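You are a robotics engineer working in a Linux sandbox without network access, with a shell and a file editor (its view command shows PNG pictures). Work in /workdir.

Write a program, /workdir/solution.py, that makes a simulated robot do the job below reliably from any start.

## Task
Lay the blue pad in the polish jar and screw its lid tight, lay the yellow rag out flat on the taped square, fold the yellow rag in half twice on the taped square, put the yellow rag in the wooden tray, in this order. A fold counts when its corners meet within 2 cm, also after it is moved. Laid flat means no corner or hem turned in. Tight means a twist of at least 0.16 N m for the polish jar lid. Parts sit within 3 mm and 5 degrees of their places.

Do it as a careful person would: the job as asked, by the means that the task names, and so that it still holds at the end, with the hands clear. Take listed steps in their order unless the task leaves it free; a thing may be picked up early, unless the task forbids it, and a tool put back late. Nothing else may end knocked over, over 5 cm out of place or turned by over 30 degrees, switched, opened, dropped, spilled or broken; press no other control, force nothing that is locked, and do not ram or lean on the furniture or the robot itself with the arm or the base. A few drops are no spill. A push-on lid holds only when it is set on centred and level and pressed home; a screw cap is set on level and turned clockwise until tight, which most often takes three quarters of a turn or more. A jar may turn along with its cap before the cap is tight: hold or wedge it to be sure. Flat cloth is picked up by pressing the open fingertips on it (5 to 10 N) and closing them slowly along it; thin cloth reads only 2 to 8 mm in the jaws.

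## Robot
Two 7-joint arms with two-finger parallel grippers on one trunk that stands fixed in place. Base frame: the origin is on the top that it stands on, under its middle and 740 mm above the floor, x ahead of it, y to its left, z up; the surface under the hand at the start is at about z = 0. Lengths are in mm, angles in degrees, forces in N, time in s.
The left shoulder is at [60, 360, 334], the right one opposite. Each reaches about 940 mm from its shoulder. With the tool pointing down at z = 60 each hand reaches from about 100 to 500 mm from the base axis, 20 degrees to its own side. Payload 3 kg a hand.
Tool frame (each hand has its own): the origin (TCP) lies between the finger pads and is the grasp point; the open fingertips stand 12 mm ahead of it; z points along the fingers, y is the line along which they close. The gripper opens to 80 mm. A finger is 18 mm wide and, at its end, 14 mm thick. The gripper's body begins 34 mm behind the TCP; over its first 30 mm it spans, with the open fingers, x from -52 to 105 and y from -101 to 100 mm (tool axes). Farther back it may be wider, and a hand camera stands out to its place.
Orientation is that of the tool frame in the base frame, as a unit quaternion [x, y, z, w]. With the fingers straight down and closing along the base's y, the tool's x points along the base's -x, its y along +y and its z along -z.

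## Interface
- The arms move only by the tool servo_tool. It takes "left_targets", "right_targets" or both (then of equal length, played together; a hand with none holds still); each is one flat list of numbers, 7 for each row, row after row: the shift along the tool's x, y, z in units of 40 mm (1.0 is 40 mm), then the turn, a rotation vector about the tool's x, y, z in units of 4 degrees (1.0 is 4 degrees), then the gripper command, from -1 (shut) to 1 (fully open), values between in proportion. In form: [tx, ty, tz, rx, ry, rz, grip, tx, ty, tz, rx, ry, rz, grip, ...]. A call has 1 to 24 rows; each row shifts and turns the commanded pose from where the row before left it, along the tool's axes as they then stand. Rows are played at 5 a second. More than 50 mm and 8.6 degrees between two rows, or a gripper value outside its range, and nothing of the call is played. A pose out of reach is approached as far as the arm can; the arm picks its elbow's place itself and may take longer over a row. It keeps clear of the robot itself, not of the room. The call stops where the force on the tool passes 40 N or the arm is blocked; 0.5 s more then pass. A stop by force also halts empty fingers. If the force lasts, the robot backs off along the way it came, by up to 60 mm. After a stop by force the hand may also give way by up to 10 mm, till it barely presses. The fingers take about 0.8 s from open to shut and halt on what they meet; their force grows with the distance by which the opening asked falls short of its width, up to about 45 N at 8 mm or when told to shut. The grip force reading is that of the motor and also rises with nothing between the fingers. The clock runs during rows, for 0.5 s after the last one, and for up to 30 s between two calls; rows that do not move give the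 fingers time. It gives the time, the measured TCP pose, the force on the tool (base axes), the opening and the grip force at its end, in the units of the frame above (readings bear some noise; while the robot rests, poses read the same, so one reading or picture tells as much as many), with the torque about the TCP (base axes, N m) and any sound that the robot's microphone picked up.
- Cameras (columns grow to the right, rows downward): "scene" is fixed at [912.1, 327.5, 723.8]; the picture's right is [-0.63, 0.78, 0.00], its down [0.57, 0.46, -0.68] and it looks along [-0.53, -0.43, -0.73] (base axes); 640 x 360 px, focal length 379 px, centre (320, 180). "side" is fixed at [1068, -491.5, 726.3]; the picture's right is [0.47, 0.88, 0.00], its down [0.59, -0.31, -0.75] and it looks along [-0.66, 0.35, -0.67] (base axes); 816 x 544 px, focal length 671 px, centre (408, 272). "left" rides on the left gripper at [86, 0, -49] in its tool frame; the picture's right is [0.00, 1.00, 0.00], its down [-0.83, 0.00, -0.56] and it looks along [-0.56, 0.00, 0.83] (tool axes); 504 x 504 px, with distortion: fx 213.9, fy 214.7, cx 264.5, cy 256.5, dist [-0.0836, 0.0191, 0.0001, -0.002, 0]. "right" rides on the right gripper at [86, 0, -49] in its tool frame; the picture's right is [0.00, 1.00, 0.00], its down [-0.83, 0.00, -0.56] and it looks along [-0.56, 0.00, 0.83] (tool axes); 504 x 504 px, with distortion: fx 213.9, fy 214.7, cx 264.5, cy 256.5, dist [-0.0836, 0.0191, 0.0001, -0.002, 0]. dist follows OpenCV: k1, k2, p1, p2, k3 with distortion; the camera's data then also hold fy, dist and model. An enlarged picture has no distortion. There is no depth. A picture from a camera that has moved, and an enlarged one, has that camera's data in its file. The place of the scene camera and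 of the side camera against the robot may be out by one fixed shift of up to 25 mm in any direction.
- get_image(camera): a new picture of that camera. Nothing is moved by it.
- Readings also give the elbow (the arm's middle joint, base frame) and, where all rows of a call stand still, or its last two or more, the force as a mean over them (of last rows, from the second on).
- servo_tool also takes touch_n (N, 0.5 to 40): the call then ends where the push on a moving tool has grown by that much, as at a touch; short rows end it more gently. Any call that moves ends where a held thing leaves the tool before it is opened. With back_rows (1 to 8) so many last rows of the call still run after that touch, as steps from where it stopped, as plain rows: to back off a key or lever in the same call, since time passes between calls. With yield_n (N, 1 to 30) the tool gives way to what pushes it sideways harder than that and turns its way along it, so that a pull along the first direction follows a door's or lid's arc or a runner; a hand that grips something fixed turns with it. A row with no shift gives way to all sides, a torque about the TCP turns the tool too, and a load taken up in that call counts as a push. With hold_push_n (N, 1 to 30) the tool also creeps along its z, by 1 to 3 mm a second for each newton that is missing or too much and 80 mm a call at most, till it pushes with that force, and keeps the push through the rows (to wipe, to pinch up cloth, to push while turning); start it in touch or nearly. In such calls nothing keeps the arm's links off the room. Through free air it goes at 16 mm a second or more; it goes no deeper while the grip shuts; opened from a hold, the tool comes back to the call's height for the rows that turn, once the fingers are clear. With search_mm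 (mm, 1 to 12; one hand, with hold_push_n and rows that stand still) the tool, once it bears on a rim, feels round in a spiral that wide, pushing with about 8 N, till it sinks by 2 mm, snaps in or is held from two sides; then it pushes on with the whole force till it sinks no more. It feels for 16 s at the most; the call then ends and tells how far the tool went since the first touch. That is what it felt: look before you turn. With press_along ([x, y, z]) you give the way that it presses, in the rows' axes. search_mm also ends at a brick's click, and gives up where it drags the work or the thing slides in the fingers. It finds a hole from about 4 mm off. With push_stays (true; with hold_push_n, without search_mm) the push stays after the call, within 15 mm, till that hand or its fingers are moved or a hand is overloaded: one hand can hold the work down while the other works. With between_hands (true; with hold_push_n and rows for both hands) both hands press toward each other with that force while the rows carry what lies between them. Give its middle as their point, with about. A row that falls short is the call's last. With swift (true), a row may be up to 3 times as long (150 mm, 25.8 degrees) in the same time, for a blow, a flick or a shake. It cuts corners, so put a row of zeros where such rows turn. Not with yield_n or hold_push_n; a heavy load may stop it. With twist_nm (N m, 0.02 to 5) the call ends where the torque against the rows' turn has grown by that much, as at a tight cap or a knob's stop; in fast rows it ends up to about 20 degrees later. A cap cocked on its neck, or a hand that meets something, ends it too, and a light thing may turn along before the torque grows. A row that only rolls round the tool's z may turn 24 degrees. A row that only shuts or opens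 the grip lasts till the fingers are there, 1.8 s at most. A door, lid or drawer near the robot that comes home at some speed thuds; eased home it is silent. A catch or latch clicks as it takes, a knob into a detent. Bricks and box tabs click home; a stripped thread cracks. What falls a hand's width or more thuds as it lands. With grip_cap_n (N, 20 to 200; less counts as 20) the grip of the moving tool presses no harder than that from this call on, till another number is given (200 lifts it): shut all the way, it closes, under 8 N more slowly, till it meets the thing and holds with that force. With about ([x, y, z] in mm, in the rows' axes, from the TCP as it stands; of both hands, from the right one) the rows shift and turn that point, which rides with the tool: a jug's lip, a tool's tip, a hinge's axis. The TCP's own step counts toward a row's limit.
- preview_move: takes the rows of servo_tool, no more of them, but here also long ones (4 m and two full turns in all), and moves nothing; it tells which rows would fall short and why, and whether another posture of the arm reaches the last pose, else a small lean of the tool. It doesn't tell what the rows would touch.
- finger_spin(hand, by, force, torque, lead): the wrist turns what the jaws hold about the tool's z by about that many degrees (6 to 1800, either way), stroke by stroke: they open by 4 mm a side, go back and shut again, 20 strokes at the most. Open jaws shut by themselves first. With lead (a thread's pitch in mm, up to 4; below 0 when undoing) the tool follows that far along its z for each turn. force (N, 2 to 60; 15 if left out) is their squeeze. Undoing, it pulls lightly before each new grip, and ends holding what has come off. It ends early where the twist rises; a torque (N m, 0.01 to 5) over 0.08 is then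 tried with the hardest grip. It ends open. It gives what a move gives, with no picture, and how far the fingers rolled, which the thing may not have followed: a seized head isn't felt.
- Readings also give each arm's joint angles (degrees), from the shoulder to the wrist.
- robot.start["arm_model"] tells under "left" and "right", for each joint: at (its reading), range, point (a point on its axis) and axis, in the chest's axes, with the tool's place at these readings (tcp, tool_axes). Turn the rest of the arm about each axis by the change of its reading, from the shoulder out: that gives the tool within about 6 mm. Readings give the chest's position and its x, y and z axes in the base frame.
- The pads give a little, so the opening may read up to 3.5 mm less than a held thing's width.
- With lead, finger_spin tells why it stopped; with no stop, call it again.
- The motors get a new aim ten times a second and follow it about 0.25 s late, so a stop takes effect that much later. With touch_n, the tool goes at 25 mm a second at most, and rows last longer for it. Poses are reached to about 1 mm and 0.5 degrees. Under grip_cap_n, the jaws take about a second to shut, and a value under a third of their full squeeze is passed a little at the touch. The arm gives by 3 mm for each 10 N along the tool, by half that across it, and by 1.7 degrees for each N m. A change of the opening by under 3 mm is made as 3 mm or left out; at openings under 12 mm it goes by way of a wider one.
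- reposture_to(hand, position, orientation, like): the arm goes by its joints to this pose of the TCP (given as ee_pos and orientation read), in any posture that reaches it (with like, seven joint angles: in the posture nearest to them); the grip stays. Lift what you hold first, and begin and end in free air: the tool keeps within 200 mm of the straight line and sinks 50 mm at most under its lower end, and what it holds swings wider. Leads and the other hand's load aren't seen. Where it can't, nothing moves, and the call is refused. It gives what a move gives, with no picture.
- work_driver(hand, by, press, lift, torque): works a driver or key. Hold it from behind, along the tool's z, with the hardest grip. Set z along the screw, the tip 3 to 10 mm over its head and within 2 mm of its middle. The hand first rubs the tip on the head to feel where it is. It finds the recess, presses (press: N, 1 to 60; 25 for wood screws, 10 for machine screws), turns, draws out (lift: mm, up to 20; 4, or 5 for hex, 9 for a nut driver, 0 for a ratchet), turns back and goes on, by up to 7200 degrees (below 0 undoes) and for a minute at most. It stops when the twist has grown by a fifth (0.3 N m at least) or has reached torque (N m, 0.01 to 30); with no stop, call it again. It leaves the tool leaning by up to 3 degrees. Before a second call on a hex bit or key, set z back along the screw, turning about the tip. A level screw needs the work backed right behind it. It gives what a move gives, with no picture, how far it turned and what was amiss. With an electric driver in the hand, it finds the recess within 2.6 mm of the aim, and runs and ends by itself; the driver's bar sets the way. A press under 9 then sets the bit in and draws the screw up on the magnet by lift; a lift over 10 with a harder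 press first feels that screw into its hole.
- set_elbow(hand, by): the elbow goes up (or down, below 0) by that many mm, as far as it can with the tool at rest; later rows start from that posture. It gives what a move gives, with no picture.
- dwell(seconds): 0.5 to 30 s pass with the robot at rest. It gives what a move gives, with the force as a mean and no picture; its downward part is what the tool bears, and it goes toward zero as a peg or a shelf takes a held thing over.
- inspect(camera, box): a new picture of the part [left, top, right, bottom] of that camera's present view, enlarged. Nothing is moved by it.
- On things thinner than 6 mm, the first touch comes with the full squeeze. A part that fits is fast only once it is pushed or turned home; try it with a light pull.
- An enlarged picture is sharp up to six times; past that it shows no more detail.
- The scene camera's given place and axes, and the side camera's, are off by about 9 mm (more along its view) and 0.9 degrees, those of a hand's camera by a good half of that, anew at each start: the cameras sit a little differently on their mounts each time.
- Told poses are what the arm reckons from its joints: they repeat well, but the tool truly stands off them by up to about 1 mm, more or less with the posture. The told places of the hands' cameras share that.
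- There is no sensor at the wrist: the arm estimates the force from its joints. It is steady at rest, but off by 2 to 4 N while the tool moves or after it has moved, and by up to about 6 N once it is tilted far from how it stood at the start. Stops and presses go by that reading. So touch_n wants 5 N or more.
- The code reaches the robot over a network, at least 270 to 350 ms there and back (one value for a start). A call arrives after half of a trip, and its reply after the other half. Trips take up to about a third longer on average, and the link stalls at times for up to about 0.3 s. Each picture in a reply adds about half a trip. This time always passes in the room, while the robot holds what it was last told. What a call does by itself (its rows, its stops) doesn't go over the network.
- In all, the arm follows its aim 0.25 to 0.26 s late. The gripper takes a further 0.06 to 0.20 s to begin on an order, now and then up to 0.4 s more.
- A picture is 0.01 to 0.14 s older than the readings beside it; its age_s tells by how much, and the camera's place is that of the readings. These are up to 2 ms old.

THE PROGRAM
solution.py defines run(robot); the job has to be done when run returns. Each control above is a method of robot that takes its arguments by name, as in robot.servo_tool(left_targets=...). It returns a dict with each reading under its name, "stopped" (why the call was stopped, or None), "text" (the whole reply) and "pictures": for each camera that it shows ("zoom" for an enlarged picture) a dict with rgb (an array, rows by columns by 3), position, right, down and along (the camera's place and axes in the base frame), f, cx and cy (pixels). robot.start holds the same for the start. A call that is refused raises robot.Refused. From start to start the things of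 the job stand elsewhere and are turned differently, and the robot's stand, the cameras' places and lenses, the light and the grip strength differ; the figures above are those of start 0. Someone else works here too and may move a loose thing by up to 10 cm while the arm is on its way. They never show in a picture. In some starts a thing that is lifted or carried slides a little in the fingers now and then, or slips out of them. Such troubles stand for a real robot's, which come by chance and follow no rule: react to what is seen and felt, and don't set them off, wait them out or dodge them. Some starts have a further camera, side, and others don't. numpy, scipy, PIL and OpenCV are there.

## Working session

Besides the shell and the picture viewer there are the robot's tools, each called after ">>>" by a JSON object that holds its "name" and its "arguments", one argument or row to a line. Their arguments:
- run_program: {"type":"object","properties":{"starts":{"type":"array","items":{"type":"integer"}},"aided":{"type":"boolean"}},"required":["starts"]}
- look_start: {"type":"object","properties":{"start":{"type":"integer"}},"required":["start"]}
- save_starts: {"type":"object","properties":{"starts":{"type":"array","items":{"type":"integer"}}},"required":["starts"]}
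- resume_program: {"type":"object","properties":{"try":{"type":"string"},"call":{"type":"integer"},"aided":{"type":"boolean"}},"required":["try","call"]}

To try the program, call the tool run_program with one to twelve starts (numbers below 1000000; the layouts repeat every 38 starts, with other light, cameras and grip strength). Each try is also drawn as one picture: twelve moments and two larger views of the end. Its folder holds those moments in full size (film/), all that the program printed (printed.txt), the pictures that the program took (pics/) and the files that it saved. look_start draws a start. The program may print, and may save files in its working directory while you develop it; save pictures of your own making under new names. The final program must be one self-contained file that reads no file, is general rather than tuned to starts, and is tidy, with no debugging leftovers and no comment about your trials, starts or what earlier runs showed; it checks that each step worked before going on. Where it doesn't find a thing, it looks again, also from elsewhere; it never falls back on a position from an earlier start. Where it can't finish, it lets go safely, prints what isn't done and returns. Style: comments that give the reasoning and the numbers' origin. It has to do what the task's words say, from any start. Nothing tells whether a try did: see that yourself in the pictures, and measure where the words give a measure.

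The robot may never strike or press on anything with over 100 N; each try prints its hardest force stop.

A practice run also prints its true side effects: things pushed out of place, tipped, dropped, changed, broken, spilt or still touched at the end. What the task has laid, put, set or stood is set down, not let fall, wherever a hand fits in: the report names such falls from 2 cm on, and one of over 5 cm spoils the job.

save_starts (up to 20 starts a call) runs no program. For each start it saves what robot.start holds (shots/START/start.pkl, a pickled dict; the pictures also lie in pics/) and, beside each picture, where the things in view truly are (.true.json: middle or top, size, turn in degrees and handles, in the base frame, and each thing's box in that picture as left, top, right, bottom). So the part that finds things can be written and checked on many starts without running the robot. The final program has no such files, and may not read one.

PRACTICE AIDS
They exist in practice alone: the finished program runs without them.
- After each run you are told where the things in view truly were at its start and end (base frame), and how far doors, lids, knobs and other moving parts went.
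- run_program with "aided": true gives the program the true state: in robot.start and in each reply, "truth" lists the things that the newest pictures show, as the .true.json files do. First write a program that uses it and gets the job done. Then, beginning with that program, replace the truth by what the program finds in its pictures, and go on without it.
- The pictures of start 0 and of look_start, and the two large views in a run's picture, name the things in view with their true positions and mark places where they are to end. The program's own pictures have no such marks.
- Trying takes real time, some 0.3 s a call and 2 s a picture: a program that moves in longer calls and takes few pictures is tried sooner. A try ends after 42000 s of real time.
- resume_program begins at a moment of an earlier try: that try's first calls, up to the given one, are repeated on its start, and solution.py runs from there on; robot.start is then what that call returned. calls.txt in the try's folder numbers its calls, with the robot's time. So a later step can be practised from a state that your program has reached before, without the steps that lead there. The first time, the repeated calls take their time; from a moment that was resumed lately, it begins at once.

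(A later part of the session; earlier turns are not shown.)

```bash
cd /workdir && cat src/rag.py
```

```text
class Rag:
    """Flattening, folding and putting away, in the frame of the taped square."""

    HELD = 0.8  # empty jaws read 0, a thin tuft a little over 1 mm
    PINCH_Z = TIPS + 0.8  # the tips then press a single layer with the 5 to 10 N that it takes
    SIDE = {"left": 1, "right": -1}
    # Out of the other hand's way and out of the picture of the square.
    PARKED = {"left": (np.array([-60.0, 430, 300]), down(-60), 80),
              "right": (np.array([-40.0, -450, 300]), down(60), 80)}

    def __init__(self, rig, eyes, jar):
        self.rig, self.eyes, self.jar = rig, eyes, jar
        self.tray = None
        self.size = np.array(RAG_SIDES)  # along x and y, when it last lay flat
        self.folds = 0  # folds begun since then
        self.areas = []  # its areas before each spreading since it was last folded or shaken out
        self.sense = -0.5  # which way it turned the rag: 1 when it took the left side, -1 the right one
        self.handled = []  # where the jaws last let go of the rag, or failed to get it

    def do(self):
        """Looks at the rag and does what it needs next. So each step is checked by the look that
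        follows it, and a rag that was badly folded, moved or dropped is spread anew."""
        for hand in HANDS:
            self.rig.unwind(hand)
        self.locate_tray()
        steps = []
        for _ in range(45):
            outline = self.look()
            if self.rig.now["time"] > VAR["tmax"]: return  #dev
            step = self.next_step(outline)
            if steps[-3:] == [step] * 3:  # this step can't cope with the way the rag lies
                step = self.open_up
            steps.append(step)
            print("  STEP", step.__name__, "stalls", self.stalls(), "ext %d" % np.abs(outline.corners).max())  #dev
            if step(outline):
                return
        raise Unfinished("the rag would not lie as it should")

    def next_step(self, outline):
        """A flat rag matches its size but for the waves in its hem, and lies within the tape's outer
        edge (204 mm). The halves of a fold may differ by a good third of the 20 mm that are allowed,
        since the second fold adds to it; four layers take 3 mm more round their crease."""
        size = np.array(min(RAG_SIDES, RAG_SIDES[::-1], key=outline.misfit))
        leeway = min(self.stalls(), 5)
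        if (outline.misfit(size) < 7 + leeway and np.abs(outline.corners).max() < 204 + 2 * leeway
                and self.corners_lie_flat(outline, leeway / 2)):
            self.size = size
            return self.fold_first
        if self.folds and outline.misfit(self.size / [1, 2]) < 7.5:
            return self.fold_second
        if self.folds == 2 and outline.misfit(self.size / 2 + 3) < 10 and self.is_plain(outline.centre, 8):
            return self.put_away
        return self.open_up

    def stalls(self, limit=np.inf):
        """How many of the last spreadings gained nothing, counted while the area was under a limit."""
        last = list(itertools.takewhile(lambda area: area < limit, self.areas[::-1]))
        return sum(new < old + 5e3 for new, old in zip(last, last[1:]))

    def corners_lie_flat(self, outline, leeway):
        """From above, a corner that stands up leans outward and seems to be in its place; a fold
        would tuck it in. Seen from beside the square it moves in by half its height, and ends
        farther from where the sides meet than the 11 mm that a curved hem accounts for."""
        self.rig.travel(**{hand: (np.array([0.0, 320 * side, 300]), down(-90 * side), 80)
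                           for hand, side in self.SIDE.items()})
        excess = []
        for hand, corners in zip(HANDS, outline.corners.reshape(2, 2, 2)):
            view = self.eyes.view(hand)
            points = Outline(view, outline.grid).points
            for corner in corners:
                outward = unit(np.sign(corner - outline.centre))
                excess += [(outline.points @ outward).max() - (points @ outward).max() - 6.5,
                           np.linalg.norm(points - corner, axis=1).min() - 11]
            side_seen(self, view, outline, hand, excess)  #dev
        return max(excess) < leeway

    def is_plain(self, xy, z):
        """Whether the top layer lies flat. A flap that is turned back leaves the outline as it is,
        but its edges read about 0.09, and shadows under 0.015."""
        view = self.eyes.close_view("right", at(xy, z), 125)
        sharpest = sharpest_line(view, Grid(xy, 125, 0.5), z)
        C, t = TC(self, False); save("close", view, C=order(self, C), t=t, centre=xy); print("  line %.3f" % sharpest)  #dev
        return sharpest < 0.03

    def look(self):
        """The outline from above the square, or else from above the tray. The hand leans, so that
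        its camera looks straight down and the fingers stay out of the picture."""
        for y in (0, -300):
            self.rig.travel(right=(np.array([0.0, y + 100, 340]), down(90, 30), 80), left=self.PARKED["left"])
            self.rig.keep_posture(y)
            view = self.eyes.view("right")
            outline = Outline(view, Grid((0, y), 330), 2 + 2 * self.folds)
            seen(self, outline, view)  #dev
            if outline.area > 10e3 and outline.points[:, 1].min() > y - 320:
                return outline
        raise Unfinished("the rag can't be found")

    def locate_tray(self):
        """Looks for the tray to the right of the square, and returns the picture that shows it."""
        for place in ((30, -300), (-40, -380), (60, -150)):
            self.rig.travel(right=(at(place, 340), down(90, 30), 80))
            view = self.eyes.view("right")
            self.tray = find_tray(view, (30, -350))
            if self.tray:
                return view
        raise Unfinished("the tray can't be found")

    def holds(self, *hands):
        return all(self.rig.width(hand) > self.HELD for hand in hands)

    def hover(self, grips, z):
        """Brings the hands over their grips, one after the other so that the arms don't cross."""
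        for hand in ("right", "left"):
            if hand in grips:
                xy, yaw, opening = grips[hand]
                if not self.rig.travel(**{hand: (at(xy, z), down(yaw), opening)}):
                    return False
        return True

    def pinch(self, grips, z, creep=(0, 0)):
        """Sets the open fingers down and closes them slowly. `grips` maps hands to (place,
        yaw, opening). The hands move by `creep` while they close."""
        rig = self.rig
        widest = max(opening for _, _, opening in grips.values())

        def leg(height, limit=80, **options):
            return dict({hand: (at(xy + np.multiply(creep, 1 - min(limit / opening, 1)), z + height), down(yaw),
                                min(limit, opening)) for hand, (xy, yaw, opening) in grips.items()}, **options)

        rig.follow([leg(48)])
        for attempt in range(3):
            # A row that also moves lasts 0.2 s, so a slight bob sets the closing speed: 40 mm a second.
            closing = [leg(0.15 * (-1) ** i, limit) for i, limit in enumerate([*np.arange(widest - 8, 11, -8), 0])]
            if rig.follow([leg(13, step=20, rest=3 * (attempt > 0)), leg(6, step=4), leg(0, step=1, rest=1), *closing]):
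                break
            z += 0.8  # stopped by force: the cloth lies thicker here
        rig.follow([dict({hand: (rig.aim[hand][0] + 8 * UP, None, 0) for hand in grips}, step=2.5)])
        print("   pinch z%.1f" % z, *["w%.1f" % rig.width(h) for h in grips])  #dev

    def pick(self, grips, z=PINCH_Z, deeper=0, least=HELD):
        """Pinches; a hand that reads less than `least` tries again, pressing harder and `deeper` mm farther in."""
        if not self.hover(grips, 110):
            return False
        for attempt in range(3):
            self.pinch(grips, z - 0.7 * attempt)
            grips = {hand: (xy + deeper * heading(yaw), yaw, opening)
                     for hand, (xy, yaw, opening) in grips.items() if self.rig.width(hand) <= least}
            if not grips:
                return True
        return False

    def let_go(self, *hands):
        """Opens the jaws low over the top, and lifts the hands away."""
        rig = self.rig
        low = {hand: at(rig.aim[hand][0], min(rig.aim[hand][0][2], 60)) for hand in hands}
        self.handled = [place[:2] for place in low.values()]
        rig.follow([dict({hand: (low[hand],) for hand in hands}, step=25),
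                    dict({hand: (None, None, 60) for hand in hands}, rest=2),
                    {hand: (low[hand] + 90 * UP,) for hand in hands}])

    def can_pinch(self, hand, xy, yaw, opening):
        """Within reach, on the bench (it ends 230 mm ahead), with the gripper's body clear of the
        jar, and the fingers, which flare out by 30 mm, clear of the tray's rim."""
        fingers = self.tray.inset(xy + np.outer([-1, 1], heading(yaw + 90)) * (opening / 2 + 30))
        return (self.rig.reaches(hand, xy) and abs(yaw - YAW_MIDDLE[hand]) < 160 and xy[0] < 218
                and length(xy - self.jar[:2]) > 140
                and (fingers.min() > 20 or max(*fingers, self.tray.inset(xy)) < -12))

    def can_spread(self, grips):
        """The grippers, 200 mm wide, work side by side, or the left one before or behind the right one."""
        apart = grips["left"][0] - grips["right"][0]
        return (length(apart) > 190 and apart[1] > (-50 if abs(apart[0]) > 250 else 140)
                and all(self.can_pinch(hand, *grip) and self.tray.inset(grip[0]) < 0 for hand, grip in grips.items()))

    def doubt(self, tip):
        """Against a tip's being a clean corner: a blunt angle, or having just been in the jaws."""
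        return max(tip.angle - 100, 0) + 14 * any(length(tip.place - place) < 70 for place in self.handled)

    def best_grips(self, outline):
        """Grips for both hands on the two tips that most likely are neighbouring corners: sharp
        ones, a side's length apart, with a straight edge between them. Costs count in degrees of
        bluntness."""
        best = (np.inf, None)
        for left, right in itertools.permutations(outline.tips(), 2):
            grips = {hand: (tip.place + 12 * tip.inward, wrap(bearing(tip.inward), YAW_MIDDLE[hand]), 58)
                     for hand, tip in zip(HANDS, (left, right))}
            apart, bent = left.place - right.place, np.abs(outline.edge(left.place, right.place)[1]).max()
            over = (outline.centre - left.place) @ across(apart) > 0
            cost = (self.doubt(left) + self.doubt(right) + 1.5 * min(bent, 20)
                    + 0.3 * max(min(RAG_SIDES) - length(apart), 0) + 80 * (length(apart) > max(RAG_SIDES) + 15))
            # Turning an open rag over rolls the held hem up. Turning it on the same way round
            # lets each hem hang in its turn, which uncurls it.
            cost += 60 * over - 5 * self.sense * unit(apart)[0] if outline.area > 95e3 else 8 * over
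            if cost < best[0] and self.can_spread(grips):
                best = (cost, grips)
        print("  cost %.0f" % min(best[0], 999))  #dev
        return best[1]

    def open_up(self, outline):
        """One step toward a flat rag, which covers 124000 mm2. Grips on its tips would hold the
        layers of a fold together, and so they do wherever spreading keeps gaining nothing."""
        self.areas.append(outline.area)
        folded = self.folds > 0 and outline.area < 75e3
        stuck = folded or self.stalls(95e3) > 2 or self.stalls(112e3) > 4 or self.stalls() > 12
        grips = None if stuck else self.best_grips(outline)
        self.folds = 0
        if grips:
            self.spread(grips)
        else:
            self.areas = []
            self.shake_out(outline, folded)

    def spread(self, grips):
        """Lifts the rag by two corners, draws it taut, hangs it over the bench's far edge so that
        its hem can't turn under, and draws it in from there."""
        rig = self.rig
        print("  grips", *[lst([*g[0], g[1]]) for g in grips.values()])  #dev
        if not self.pick(grips, deeper=9):
            return self.let_go(*HANDS)
        middle, apart = (grips["left"][0] + grips["right"][0]) / 2, grips["left"][0] - grips["right"][0]
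        self.sense = unit(apart)[0]
        half = min(length(apart) / 2 - 12, 188)  # slack, or the lift pulls a corner out of the jaws
        yaws = {"left": -45, "right": 45}  # along the diagonals of the corners

        def leg(x, z, lean=0, pitch=0, slack=0, **options):
            return dict({hand: (np.array([x, side * (half - slack), z]),
                                turn((0, 1, 0), -lean) @ down(yaws[hand], pitch))
                         for hand, side in self.SIDE.items()}, **options)

        # The hands swing round each other at an even distance until they stand side by side.
        midway = {hand: (at((middle + [120, 0]) / 2 + side * half * heading(wrap(bearing(apart), 90) / 2 + 45), 220),
                         down((grips[hand][1] + yaws[hand]) / 2)) for hand, side in self.SIDE.items()}
        lifted = rig.follow([dict({hand: (rig.aim[hand][0] + 50 * UP,) for hand in HANDS}, step=25),
                             dict(midway, step=35), leg(120, 370, step=35, rest=1)])
        if lifted and self.holds(*HANDS):
            half = 198
            rig.follow([leg(120, 370, step=3.3)], touch_n=7)
        note = "%d F%d w%.1f %.1f" % (length(rig.pos("left") - rig.pos("right")), (rig.force("right") - rig.force("left"))[1] / 2, rig.width("left"), rig.width("right"))  #dev
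        if not (lifted and self.holds(*HANDS)):
            print("  taut", note, "LOST")  #dev
            return self.trail("right" if self.holds("right") else "left")
        # Taut, the grips on a short side are up to 340 mm apart and those on a long one up to 390;
        # from grips that are farther apart the rag hangs doubled.
        taut = length(rig.pos("left") - rig.pos("right"))
        hanging = RAG_SIDES[0] if taut < 340 else RAG_SIDES[1] if taut < 390 else 280
        half = min(taut / 2 - 3, 188)
        # The hands lean outward to reach past the edge. They end tipped back, high enough for the
        # corners to unroll from the jaws, and with slack, as a taut hem would snap back and flip them.
        end, low = 30 - hanging / 2, hanging - 76
        rig.follow([leg(120, 370), leg(270, 370, 25, step=30, rest=2), leg(270, low, 25, step=25, rest=1),
                    leg(160, low - 10, step=25), leg(end + 22, 78, 0, 28, 6, step=30), leg(end, 58, 0, 28, 6, step=10)])
        print("  taut", note, "> %.1f %.1f" % (rig.width("left"), rig.width("right")))  #dev
        self.let_go(*HANDS)

    def shake_out(self, outline, folded):
        """Lifts the rag by its top layer near one tip, or by its middle, so that it falls open."""
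        # The loose corners of a fold lie to the near right; the other tips are creases.
        tips = sorted(outline.tips(), key=lambda tip: tip.place.sum() if folded else self.doubt(tip))
        places = [(tip.place + inset * tip.inward, tip.inward) for inset in (36, 70) for tip in tips]
        for xy, inward in places + [(outline.centre, (1, 0))]:
            for hand in HANDS[::-1]:
                yaw = wrap(2 * bearing(inward), 2 * YAW_MIDDLE[hand]) / 2  # the jaws work either way round
                if self.can_pinch(hand, xy, yaw, 44):
                    print("  shake", hand, lst(xy))  #dev
                    if hand == "left":
                        self.rig.travel(right=self.PARKED["right"])
                    if self.pick({hand: (xy, yaw, 44)}, TIPS + 1 + (TRAY_FLOOR + 2) * (self.tray.inset(xy) > 0)):
                        return self.trail(hand)
                    return self.let_go(hand)

    def trail(self, hand):
        """Draws the rag, which hangs from one hand, in over the bench's far edge. Its lowest
        point, which is a corner, then lies free at the far end."""
        rig, side = self.rig, self.SIDE[hand]
        other = HANDS[hand == "left"]
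        rig.move(**{other: (None, None, 80)})
        rig.travel(**{other: self.PARKED[other]})
        axes = down(-45 * side)
        rig.follow([{hand: (at(rig.aim[hand][0], max(rig.aim[hand][0][2], 250)),), "step": 30},
                    {hand: (np.array([120.0, 100 * side, 400]), axes), "step": 30},
                    {hand: (np.array([275.0, 130 * side, 370]), turn((0, 1, 0), -25) @ axes), "step": 30, "rest": 3},
                    {hand: (np.array([120.0, 30 + 80 * side, 290]), axes), "step": 30},
                    {hand: (np.array([-250.0, 90, 50]), down(-15, 20)), "step": 30}])
        print("  trail w%.1f" % rig.width(hand))  #dev
        self.let_go(hand)
        self.handled = []

    def fold_first(self, outline):
        """Lifts the rag by the middles of its near and far sides. Its halves then hang together,
        corner on corner, and are laid down as one. A tuft thinner than 1.8 mm would slip."""
        rig = self.rig
        self.folds, self.areas = 1, []
        grips = {hand: (xy - [0, 2], bearing(inward), 52)
                 for hand, (xy, inward) in zip(HANDS, (outline.middle(1, 14), outline.middle(3, 14)))}
        if not self.pick(grips, least=1.8):
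            return self.let_go(*HANDS)
        print("  w1", grips["left"][2])  #dev
        half, hang = length(grips["left"][0] - grips["right"][0]) / 2, self.size[1] / 2 + 2

        def leg(y, z, **options):
            return dict(left=(np.array([-half, y, z]), down(0)), right=(np.array([half, y, z]), down(180)), **options)

        rig.follow([dict({hand: (at(xy, hang + 32),) for hand, (xy, _, _) in grips.items()}, step=25),
                    leg(0, hang + 32, step=25), leg(-92, hang + 20, step=30, rest=3)])
        # A swing to the right makes both hems land pointing that way, so that neither turns under;
        # the hands then sink to the left, and the hems stay near y = -108.
        end = hang - 108
        rig.follow([leg(-180, hang + 12, step=48), leg(-145, hang - 21, step=49), leg(-100, hang - 40, step=49),
                    leg(end - 25, 30, step=25), leg(end, 22, step=12)])
        rig.follow([dict({hand: (None, None, 36) for hand in HANDS}, rest=1), leg(end, 70, step=18), leg(end, 130)])

    def fold_second(self, outline):
        """The same across the first fold, by the middles of its crease and of its hems. A pinch on
        the hems would get only the upper layer. So the left hand pinches the crease and pulls, which
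        raises a ridge of both layers right across, and the right hand closes on that ridge."""
        rig = self.rig
        self.folds = 2
        crease, _ = outline.middle(0, 9)
        hem, way = outline.middle(2, 21)
        yaw = bearing(way)
        if not (rig.travel(right=(at(hem - way * 60, 130), down(yaw), 44),
                           left=(at(crease + way * 60, 130), down(yaw + 180), 56))
                and rig.move(right=(at(hem, 85),), left=(at(crease, 110),))
                and self.pick({"left": (crease, yaw + 180, 56)})):
            return self.let_go(*HANDS)

        def pull(by, z, opening=None, **options):
            return dict(left=(at(crease + way * by, 44),), right=(at(hem + way * (by + 2), z), None, opening),
                        **options)

        # The right fingers straddle the ridge and ride along with the cloth while it grows.
        rig.follow([pull(0, 85, step=8), pull(8, 85, step=8, rest=3), pull(8, 25, step=15),
                    pull(34, 25, step=6, rest=3)])
        if self.holds("left"):
            rig.follow([pull(36, 25, 32), pull(38, 25, 20), pull(40, 25, 0), dict(rest=3)])
        print("  G w%.1f %.1f" % (rig.width("left"), rig.width("right")))  #dev
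        if not self.holds(*HANDS):
            return self.let_go(*HANDS)
        crease, hem = crease + way * 40, hem + way * 40
        half, hang = length(crease - hem) / 2, self.size[0] / 2 - 21  # the tufts take up 21 mm of each half

        def leg(x, z, roll, **options):
            # The right hand's grip lies 12 mm farther down the ridge than the left one's.
            lean, deeper = turn((0, 1, 0), roll), np.array([0, 0, 12] if roll > 30 else [12, 0, 0])
            return dict(left=(np.array([x, 30 + half, z]), lean @ down(-90)),
                        right=(np.array([x, 30 - half, z]) - deeper, lean @ down(90)), **options)

        # Layers slide on each other where they bend, and stay so once their hems have landed. So the
        # hands lean well over beforehand; low down, the grippers' bodies allow only 30 degrees.
        rig.follow([dict(left=(at(crease, 55),), right=(at(hem, 43),), step=10, rest=1),
                    dict(left=(at(crease, hang + 35),), right=(at(hem, hang + 23),), step=25),
                    leg(-47, hang + 50, 55, step=25, rest=3)])
        rig.follow([leg(-135, hang + 28, 55, step=48), leg(-100, hang - 5, 55, step=49),
                    leg(-55, hang - 26, 55, step=49), leg(hang - 103, 40.5, 30, step=25),
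                    leg(hang - 75, 32.5, 30, step=12)])
        rig.follow([dict({hand: (None, None, 30) for hand in HANDS}, rest=1), leg(hang - 40, 62.5, 30, step=15),
                    leg(hang - 40, 130, 30)])

    def put_away(self, outline):
        """Takes the folded rag by the middle of its last crease and draws it into the tray, crease
        first, so that the loose corners trail. True if it lies there inside the rim, still folded."""
        rig = self.rig
        self.locate_tray()
        tray, yaw = self.tray.middle, self.tray.yaw
        way = heading(yaw - 90)
        # One finger stands still on the rag, 30 mm in; the other comes from outside and scoops up
        # all four layers, which read over 4 mm in the jaws.
        edge, inward = outline.middle(3)
        grip = (edge + inward * 7, bearing(inward) - 90, 46)
        if not self.hover({"right": grip}, 90):
            return False
        self.pinch({"right": grip}, TIPS + 2.3, inward * 21)
        start = rig.aim["right"][0][:2]
        rig.move(right=(at(start, 30),), step=6)
        print("  scoop w%.1f" % rig.width("right"))  #dev
        if rig.width("right") < 3.3:
            return self.let_go("right")

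        def leg(by, z, opening=None, **options):
            return dict(right=(at(tray + way * by, z), down(yaw), opening), **options)

        # A curve over the bench lines the rag up with the tray; the hand turns as the rag trails it.
        curve = np.array([start, start + heading(-60) * 100, tray - way * 280, tray - way * 150])
        tail, legs = start + inward * 130, []
        for s in np.linspace(0, 1, 17)[1:]:
            xy = np.array([(1 - s) ** 3, 3 * s * (1 - s) ** 2, 3 * s * s * (1 - s), s ** 3]) @ curve
            tail = xy - unit(xy - tail) * 130
            legs.append(dict(right=(at(xy, 30 + 50 * max(0, 2 * s - 1)), down(bearing(xy - tail) + 90))))
        rig.follow(legs)
        # The hand stays high while the corners slip off the rim, or the upper ones would flip over.
        # It ends with the crease 10 mm short of the far wall.
        rig.follow([leg(-72, 102, step=18), leg(self.size[0] / 2 - 164, 107, step=24), leg(77, 44, step=24),
                    leg(89, 32, step=8)])
        rig.follow([leg(86, 32, 22, rest=1), leg(95, 72, step=12)])
        view = self.locate_tray()
        outline = Outline(view, Grid(self.tray.middle, 260), TRAY_FLOOR + 6)
        seen(self, outline, view, way)  #dev
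        print("  TRAY inset %d misfit %.1f" % (self.tray.inset(outline.points).min(), outline.misfit(self.size[::-1] / 2 + 3)))  #dev
        return (self.tray.inset(outline.points).min() > 0 and outline.misfit(self.size[::-1] / 2 + 3) < 11
                and self.is_plain(outline.centre, TRAY_FLOOR + 6))
```

```bash
cd /workdir && for n in head const geo view rig eyes; do echo "#### $n"; cat src/$n.py; done
```

```text
#### head
"""Lays the pad in the polish jar and screws its lid tight; then lays the rag flat on the taped
square, folds it twice and puts it in the tray. Lengths are in mm, angles in degrees.

Everything is found with the two hand cameras, which are first fitted on the tape. Both parts of
the job are loops of looking and then doing what is needed next, so a slip, a miss or a thing
that was moved is made good by the same steps.
"""
import contextlib
import itertools
import re
from collections import namedtuple

import cv2
import numpy as np
from scipy import ndimage
from scipy.optimize import least_squares
from scipy.spatial.transform import Rotation as Rot

#### const
# Sizes in mm, measured in pictures of the things.
RAG_SIDES = (372, 334)
TRAY_SIDE, TRAY_RIM, TRAY_FLOOR = 240, 40, 6
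BOARD_TOP = 12
TIPS = 12  # the fingertips' lead on the TCP


class Unfinished(Exception):
    """A step has failed for good; the text says why."""


#### geo
HANDS = ("left", "right")
UP = np.array([0.0, 0.0, 1.0])


def heading(degrees):
    """Unit vectors on the table for these angles from the x axis."""
    radians = np.radians(degrees)
    return np.stack([np.cos(radians), np.sin(radians)], -1)


def bearing(vector):
    return float(np.degrees(np.arctan2(vector[1], vector[0])))


def wrap(degrees, middle=0.0):
    return (degrees - middle + 180) % 360 - 180 + middle


def length(vector):
    return float(np.linalg.norm(vector))


def unit(vector):
    return np.asarray(vector, float) / max(length(vector), 1e-9)


def at(xy, z):
    return np.array([xy[0], xy[1], z], float)


def turn(axis, degrees):
    return Rot.from_rotvec(unit(axis) * degrees, degrees=True).as_matrix()


def halfway(a, b):
    return a @ Rot.from_rotvec(Rot.from_matrix(a.T @ b).as_rotvec() / 2).as_matrix()


def down(yaw, pitch=0.0):
    """The tool pointing down, with its camera on the side opposite to `yaw` and the jaws
    closing across it. A pitch above 0 tips the fingers toward the camera's side."""
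    return turn(UP, yaw) @ turn((0, 1, 0), pitch) @ np.diag([-1.0, 1.0, -1.0])


def across(vector):
    """The vector turned a quarter turn to the left."""
    return np.array([-vector[1], vector[0]])


class Box:
    """A rectangle on the top: its middle, its half sizes and its yaw."""

    def __init__(self, middle, half, yaw):
        self.middle, self.half, self.yaw = np.asarray(middle, float), np.asarray(half, float), yaw

    def inset(self, points):
        """How far points lie inside it; below 0 they lie outside."""
        local = (np.asarray(points)[..., :2] - self.middle) @ heading([self.yaw, self.yaw + 90]).T
        return (self.half - np.abs(local)).min(axis=-1)


class Frame:
    """A frame on the bench top, given by its place and yaw in the base frame."""

    def __init__(self, origin=(0, 0), yaw=0.0):
        self.origin, self.yaw = at(origin, 0), yaw

    def axes(self, axes):
        return turn(UP, -self.yaw) @ np.asarray(axes, float)

    def point(self, point):
        return self.axes(np.asarray(point, float) - self.origin)


#### view
class View:
    """One picture with its camera. `mount` (3 angles in degrees, 3 shifts in mm, in
    the camera's axes) corrects the told pose for the way the camera really sits."""

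    def __init__(self, picture, mount=None, frame=Frame()):
        self.rgb = np.asarray(picture["rgb"], np.float32)
        self.told_axes = frame.axes(np.column_stack([picture[k] for k in ("right", "down", "along")]))
        self.told_pos = frame.point(picture["position"])
        self.focal = np.array([picture["f"], picture.get("fy", picture["f"])], float)
        self.centre = np.array([picture["cx"], picture["cy"]], float)
        self.dist = np.array(picture.get("dist", np.zeros(5)), float)
        self.remount(np.zeros(6) if mount is None else mount)

    def remount(self, mount):
        self.axes = self.told_axes @ Rot.from_rotvec(mount[:3], degrees=True).as_matrix()
        self.pos = self.told_pos + self.told_axes @ mount[3:]

    def project(self, points):
        local = (np.asarray(points, float) - self.pos) @ self.axes
        depth = np.maximum(local[..., 2], 1e-3)
        x, y = local[..., 0] / depth, local[..., 1] / depth
        k1, k2, p1, p2, k3 = self.dist
        r2 = np.minimum(x * x + y * y, 6.0)  # the lens model holds only inside the picture
        k = 1 + k1 * r2 + k2 * r2 ** 2 + k3 * r2 ** 3
        bent = np.stack([x * k + 2 * p1 * x * y + p2 * (r2 + 2 * x * x),
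                         y * k + p1 * (r2 + 2 * y * y) + 2 * p2 * x * y], -1)
        return np.clip(bent * self.focal + self.centre, -1e4, 1e4)

    def flat_pixels(self, pixels):
        """Pixels as directions [x, y, 1] in the camera's axes."""
        bent = ((np.asarray(pixels, float) - self.centre) / self.focal).reshape(-1, 1, 2)
        flat = cv2.undistortPointsIter(bent, np.eye(3), self.dist, None, None,
                                       (cv2.TERM_CRITERIA_COUNT, 30, 0)).reshape(-1, 2)
        return np.column_stack([flat, np.ones(len(flat))])

    def on_plane(self, flat, z=0.0):
        rays = flat @ self.axes.T
        return self.pos + rays * ((z - self.pos[2]) / rays[:, 2:])

    def sample(self, points, image=None):
        """Colours at points of the room (rows x columns x 3); 0 outside the picture."""
        pixels = self.project(points).astype(np.float32)
        return cv2.remap(self.rgb if image is None else image, pixels[..., 0], pixels[..., 1],
                         cv2.INTER_LINEAR)

    def plan(self, grid, z=0.0, image=None):
        """The picture as seen from straight above, on a Grid at height z."""
        return self.sample(grid.points(z), image)


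class Grid:
    """A raster on the table: rows run along x, columns along y."""

    def __init__(self, centre, half, step=1.0):
        self.step = step
        self.origin = np.asarray(centre, float)[:2] - half
        self.shape = tuple(np.broadcast_to(np.round(2 * np.asarray(half) / step), 2).astype(int))

    def points(self, z=0.0):
        cells = np.stack(np.indices(self.shape), -1)
        return np.concatenate([self.place(cells), np.full(self.shape + (1,), z)], -1)

    def place(self, cells):
        return self.origin + np.asarray(cells, float) * self.step

    def cell(self, xy):
        return (np.asarray(xy, float)[..., :2] - self.origin) / self.step
#### rig
# Joint 7 gives each hand about 330 degrees of yaw over the bench; these are the middles.
YAW_MIDDLE = {"left": -100.0, "right": 52.0}
# Distances from the shoulder at which the elbow is folded right in, and nearly straight.
NEAREST, FARTHEST = 270, 790


class Rig:
    """The two arms, moved by goals in the base frame. A goal is (position, axes, opening);
    what is None or left out stays. Rows count from the pose last asked for, not from the
    measured one, so that pose is tracked here."""

    def __init__(self, robot):
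        self.robot, self.now, self.frame = robot, robot.start, Frame()
        self.opening = {hand: self.width(hand) for hand in HANDS}
        self.aim, self.postures = {}, {}
        self.sync()

    def work_in(self, frame):
        """From now on, poses count in this frame instead of the base frame."""
        self.frame = frame
        self.aim = {hand: (frame.point(pos), frame.axes(axes)) for hand, (pos, axes) in self.aim.items()}

    def pos(self, hand):
        return self.frame.point(self.now[hand + "_ee_pos"])

    def axes(self, hand):
        return self.frame.axes(Rot.from_quat(self.now[hand + "_orientation"]).as_matrix())

    def shoulder(self, hand):
        return self.frame.point([60, 360 if hand == "left" else -360, 334])

    def reaches(self, hand, xy):
        """Whether the hand gets down to the top here while it points straight down."""
        return NEAREST < length(xy - self.shoulder(hand)[:2]) < FARTHEST

    def within_reach(self, hand, pos, axes):
        """The position, moved away from the shoulder if the elbow can't fold far enough for it.
        By the arm's model the wrist lies 207 mm behind the TCP and 88 mm off the tool's axis, and
        comes no nearer to the shoulder than 212 mm."""
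        away = pos - 207 * axes[:, 2] - self.shoulder(hand)
        missing = 88 + np.sqrt(max(212 ** 2 - away[2] ** 2, 0)) - length(away[:2])
        return pos + max(missing, 0) * at(unit(away[:2]), 0)

    def width(self, hand):
        return float(self.now[hand + "_width"])

    def force(self, hand):
        return self.frame.axes(self.now[hand + "_force"])

    def sync(self, hands=HANDS):
        for hand in hands:
            self.aim[hand] = (self.pos(hand), self.axes(hand))

    @staticmethod
    def split(hand, axes):
        """An orientation as a yaw within the hand's range and a lean (rotation vector)."""
        yaw = wrap(bearing((axes[1, 1], -axes[0, 1])), YAW_MIDDLE[hand])
        return yaw, Rot.from_matrix(down(yaw).T @ axes).as_rotvec(degrees=True)

    def yaw(self, hand):
        return self.split(hand, self.aim[hand][1])[0]

    def play(self, paths, **options):
        """Plays poses (position, axes, opening), one a row. False if cut short."""
        first = 0
        while first < len(next(iter(paths.values()))):
            targets = {}
            for hand, path in paths.items():
                rows = []
                for pos, axes, opening in path[first:first + 24]:
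                    last_pos, last_axes = self.aim[hand]
                    rows += [*(last_axes.T @ (pos - last_pos) / 40),
                             *(Rot.from_matrix(last_axes.T @ axes).as_rotvec(degrees=True) / 4),
                             np.clip(opening / 40 - 1, -1, 1)]
                    self.aim[hand], self.opening[hand] = (pos, axes), opening
                targets[hand + "_targets"] = np.round(rows, 6).tolist()
            self.now = self.robot.servo_tool(**targets, **options)
            stop = self.now["stopped"] or ""
            if not stop and "out of reach" not in self.now["text"]:
                first += 24
                continue
            self.sync(paths)
            row = re.search(r"row (\d+)", stop)
            if row:
                first += int(row.group(1)) - 1
                self.opening.update({hand: path[first][2] for hand, path in paths.items()})
            if not row or "left the tool" not in stop:
                return False
            # Cloth that shifts in the jaws also sets this stop off, so the move is finished
            # (by a half step, as the arm lags) and the caller checks what is still held.
            paths = {hand: [((self.aim[hand][0] + path[first][0]) / 2,
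                             halfway(self.aim[hand][1], path[first][1]), path[first][2])] + path[first:]
                     for hand, path in paths.items()}
            first = 0
        return True

    def follow(self, legs, **options):
        """Straight legs in one go. A leg maps hands to goals, and may give "step" (mm a
        row) and "rest" (rows of standing still at its end)."""
        hands = [hand for hand in HANDS if any(hand in leg for leg in legs)]
        last = {hand: (*self.aim[hand], self.opening[hand]) for hand in hands}
        paths = {hand: [] for hand in hands}
        for leg in legs:
            count, ends = 1, {}
            for hand in hands:
                goal = (*leg.get(hand, ()), None, None, None)
                pos, axes, opening = (old if new is None else new for old, new in zip(last[hand], goal))
                a, b = (np.r_[p, np.hstack(self.split(hand, r))] for p, r in (last[hand][:2], (pos, axes)))
                ends[hand] = (a, b, opening)
                # A row may be 50 mm and 8.6 degrees long.
                count = max(count, int(np.ceil(length(b[:3] - a[:3]) / leg.get("step", 45) - 1e-6)),
                            int(np.ceil(length(b[3:] - a[3:]) / 7.5)))
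            for hand, (a, b, opening) in ends.items():
                for share in np.minimum(np.arange(1, count + leg.get("rest", 0) + 1) / count, 1):
                    x = a + (b - a) * share
                    axes = down(x[3]) @ Rot.from_rotvec(x[4:], degrees=True).as_matrix()
                    paths[hand].append((self.within_reach(hand, x[:3], axes), axes, opening))
                last[hand] = (x[:3], axes, opening)
        return self.play(paths, **options)

    def move(self, **leg):
        return self.follow([leg])

    def travel(self, **goals):
        """A move of empty hands through free air. An arm that has wound itself into a posture
        from which it can't go on is first taken back to the one in which it began."""
        if self.move(**goals):
            return True
        for hand in goals:
            self.unwind(hand)
        return self.move(**goals)

    def unwind(self, hand):
        start = self.robot.start
        self.move(**{hand: (at(self.pos(hand), max(self.pos(hand)[2], 250)),)})
        self.reposture(hand, start, start[hand + "_joint angles"])

    def keep_posture(self, place):
        """The elbows wander from move to move until the arms get in each other's way, so at a
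        place that is visited often they are taken back to where they were on the first visit."""
        for hand in HANDS:
            joints = list(self.now[hand + "_joint angles"])
            first = self.postures.setdefault((hand, place), joints)
            if np.abs(np.subtract(joints, first)).max() > 12:
                print("    repost", hand[0], lst(joints), lst(first))  #dev
                self.reposture(hand, self.now, first)

    def reposture(self, hand, readings, joints):
        """This is refused if the other arm is in the way; the caller sees whether its next move works."""
        with contextlib.suppress(self.robot.Refused):
            self.now = self.robot.reposture_to(hand=hand, position=list(readings[hand + "_ee_pos"]),
                                               orientation=list(readings[hand + "_orientation"]), like=list(joints))
        self.sync([hand])

    def lower(self, hand, z):
        """Goes down to z, or till the hand or its load touches something."""
        return self.follow([{hand: (at(self.aim[hand][0], z),), "step": 2.5}], touch_n=8)

    def release(self, hand, opening):
        """Takes the push off (the arm gives 0.3 mm a newton) and opens gently."""
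        self.sync([hand])
        eased = self.pos(hand) + UP * 0.3 * max(self.force(hand)[2], 0)
        self.follow([{hand: (eased,), "rest": 1}, {hand: (None, None, self.width(hand) + 4)},
                     {hand: (None, None, opening), "rest": 1}])
        self.sync([hand])

    def clear(self):
        """Sets down whatever is still held, and lifts both hands away."""
        for hand in HANDS:
            if self.opening[hand] < 30 and self.width(hand) > 1:
                self.lower(hand, 20)
                self.release(hand, min(self.width(hand) + 20, 80))
        self.move(**{hand: (at(self.pos(hand), max(self.pos(hand)[2], 250)),) for hand in HANDS})

    def roll(self, hand, by, step=22.0, **options):
        """Turns a hand about its own axis, clockwise from above. Such rows may be 24 degrees."""
        pos, axes = self.aim[hand]
        count = int(np.ceil(abs(by) / step - 0.01))
        return self.play({hand: [(pos, axes @ turn(UP, by * (i + 1) / count), self.opening[hand])
                                 for i in range(count)]}, **options)


#### eyes
class Eyes:
    """The hand cameras. They sit up to 2 cm off their told places, so they are first fitted
    on the tape; the fixed cameras are too far off and too often hidden to be of use."""

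    # Poses (position, yaw, pitch) that show the tape from different sides and heights.
    SURVEY = ({"left": ((520, 100, 300), -20, 25), "right": ((470, -200, 300), 0, 25)},
              {"left": ((460, 60, 220), -90, 10), "right": ((480, -220, 220), 80, 10)},
              {"left": ((450, 70, 300), -160, 20), "right": ((430, -260, 300), 150, 20)})

    def __init__(self, rig):
        self.rig = rig
        views = {hand: [View(rig.robot.start["pictures"][hand])] for hand in HANDS}
        self.white = {hand: np.ones(3, np.float32) for hand in HANDS}
        for shift in ((0, 0, 0), (-30, -80, 60), (30, 80, 60)):
            for poses in self.SURVEY:
                rig.travel(**{hand: (np.add(p, shift, dtype=float), down(yaw, pitch), 80)
                              for hand, (p, yaw, pitch) in poses.items()})
                for hand in HANDS:
                    views[hand].append(View(rig.robot.get_image(camera=hand)["pictures"][hand]))
                    views[hand][-1].rgb /= self.white[hand]
            for hand in HANDS:
                tint = np.median([table_colour(view) for view in views[hand]], axis=0).astype(np.float32)
                self.white[hand] *= tint
                for view in views[hand]:
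                    view.rgb /= tint
            square = find_square(views["left"] + views["right"])
            if square:
                self.mounts, square, errors = calibrate(views, square)
                # A good fit has some 700 marks on the tape, half of them within 0.2 mm.
                if len(errors) > 250 and np.median(np.abs(errors)) < 0.6:
                    break
        else:
            raise Unfinished("the taped square can't be found")
        self.lenses = {hand: views[hand][-1] for hand in HANDS}
        for hand, lens in self.lenses.items():  # from here on in the tool's frame
            lens.pos, lens.axes = (lens.pos - rig.pos(hand)) @ rig.axes(hand), rig.axes(hand).T @ lens.axes
        rig.work_in(Frame(square.centre, square.yaw))

    def view(self, hand, box=None):
        if box is None:
            reply = self.rig.robot.get_image(camera=hand)
            picture = reply["pictures"][hand]
        else:
            reply = self.rig.robot.inspect(camera=hand, box=[int(x) for x in box])
            picture = reply["pictures"]["zoom"]
        self.reply = reply  #dev
        view = View(picture, self.mounts[hand], self.rig.frame)
        view.rgb /= self.white[hand]
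        return view

    def close_view(self, hand, point, half):
        """An enlarged picture of what lies within `half` of a point."""
        lens, local = self.lenses[hand], (point - self.rig.pos(hand)) @ self.rig.axes(hand)
        pixel, reach = lens.project(local), half * lens.focal[0] / length(local - lens.pos)
        return self.view(hand, np.clip([*(pixel - reach), *(pixel + reach)], 0, 503))
```

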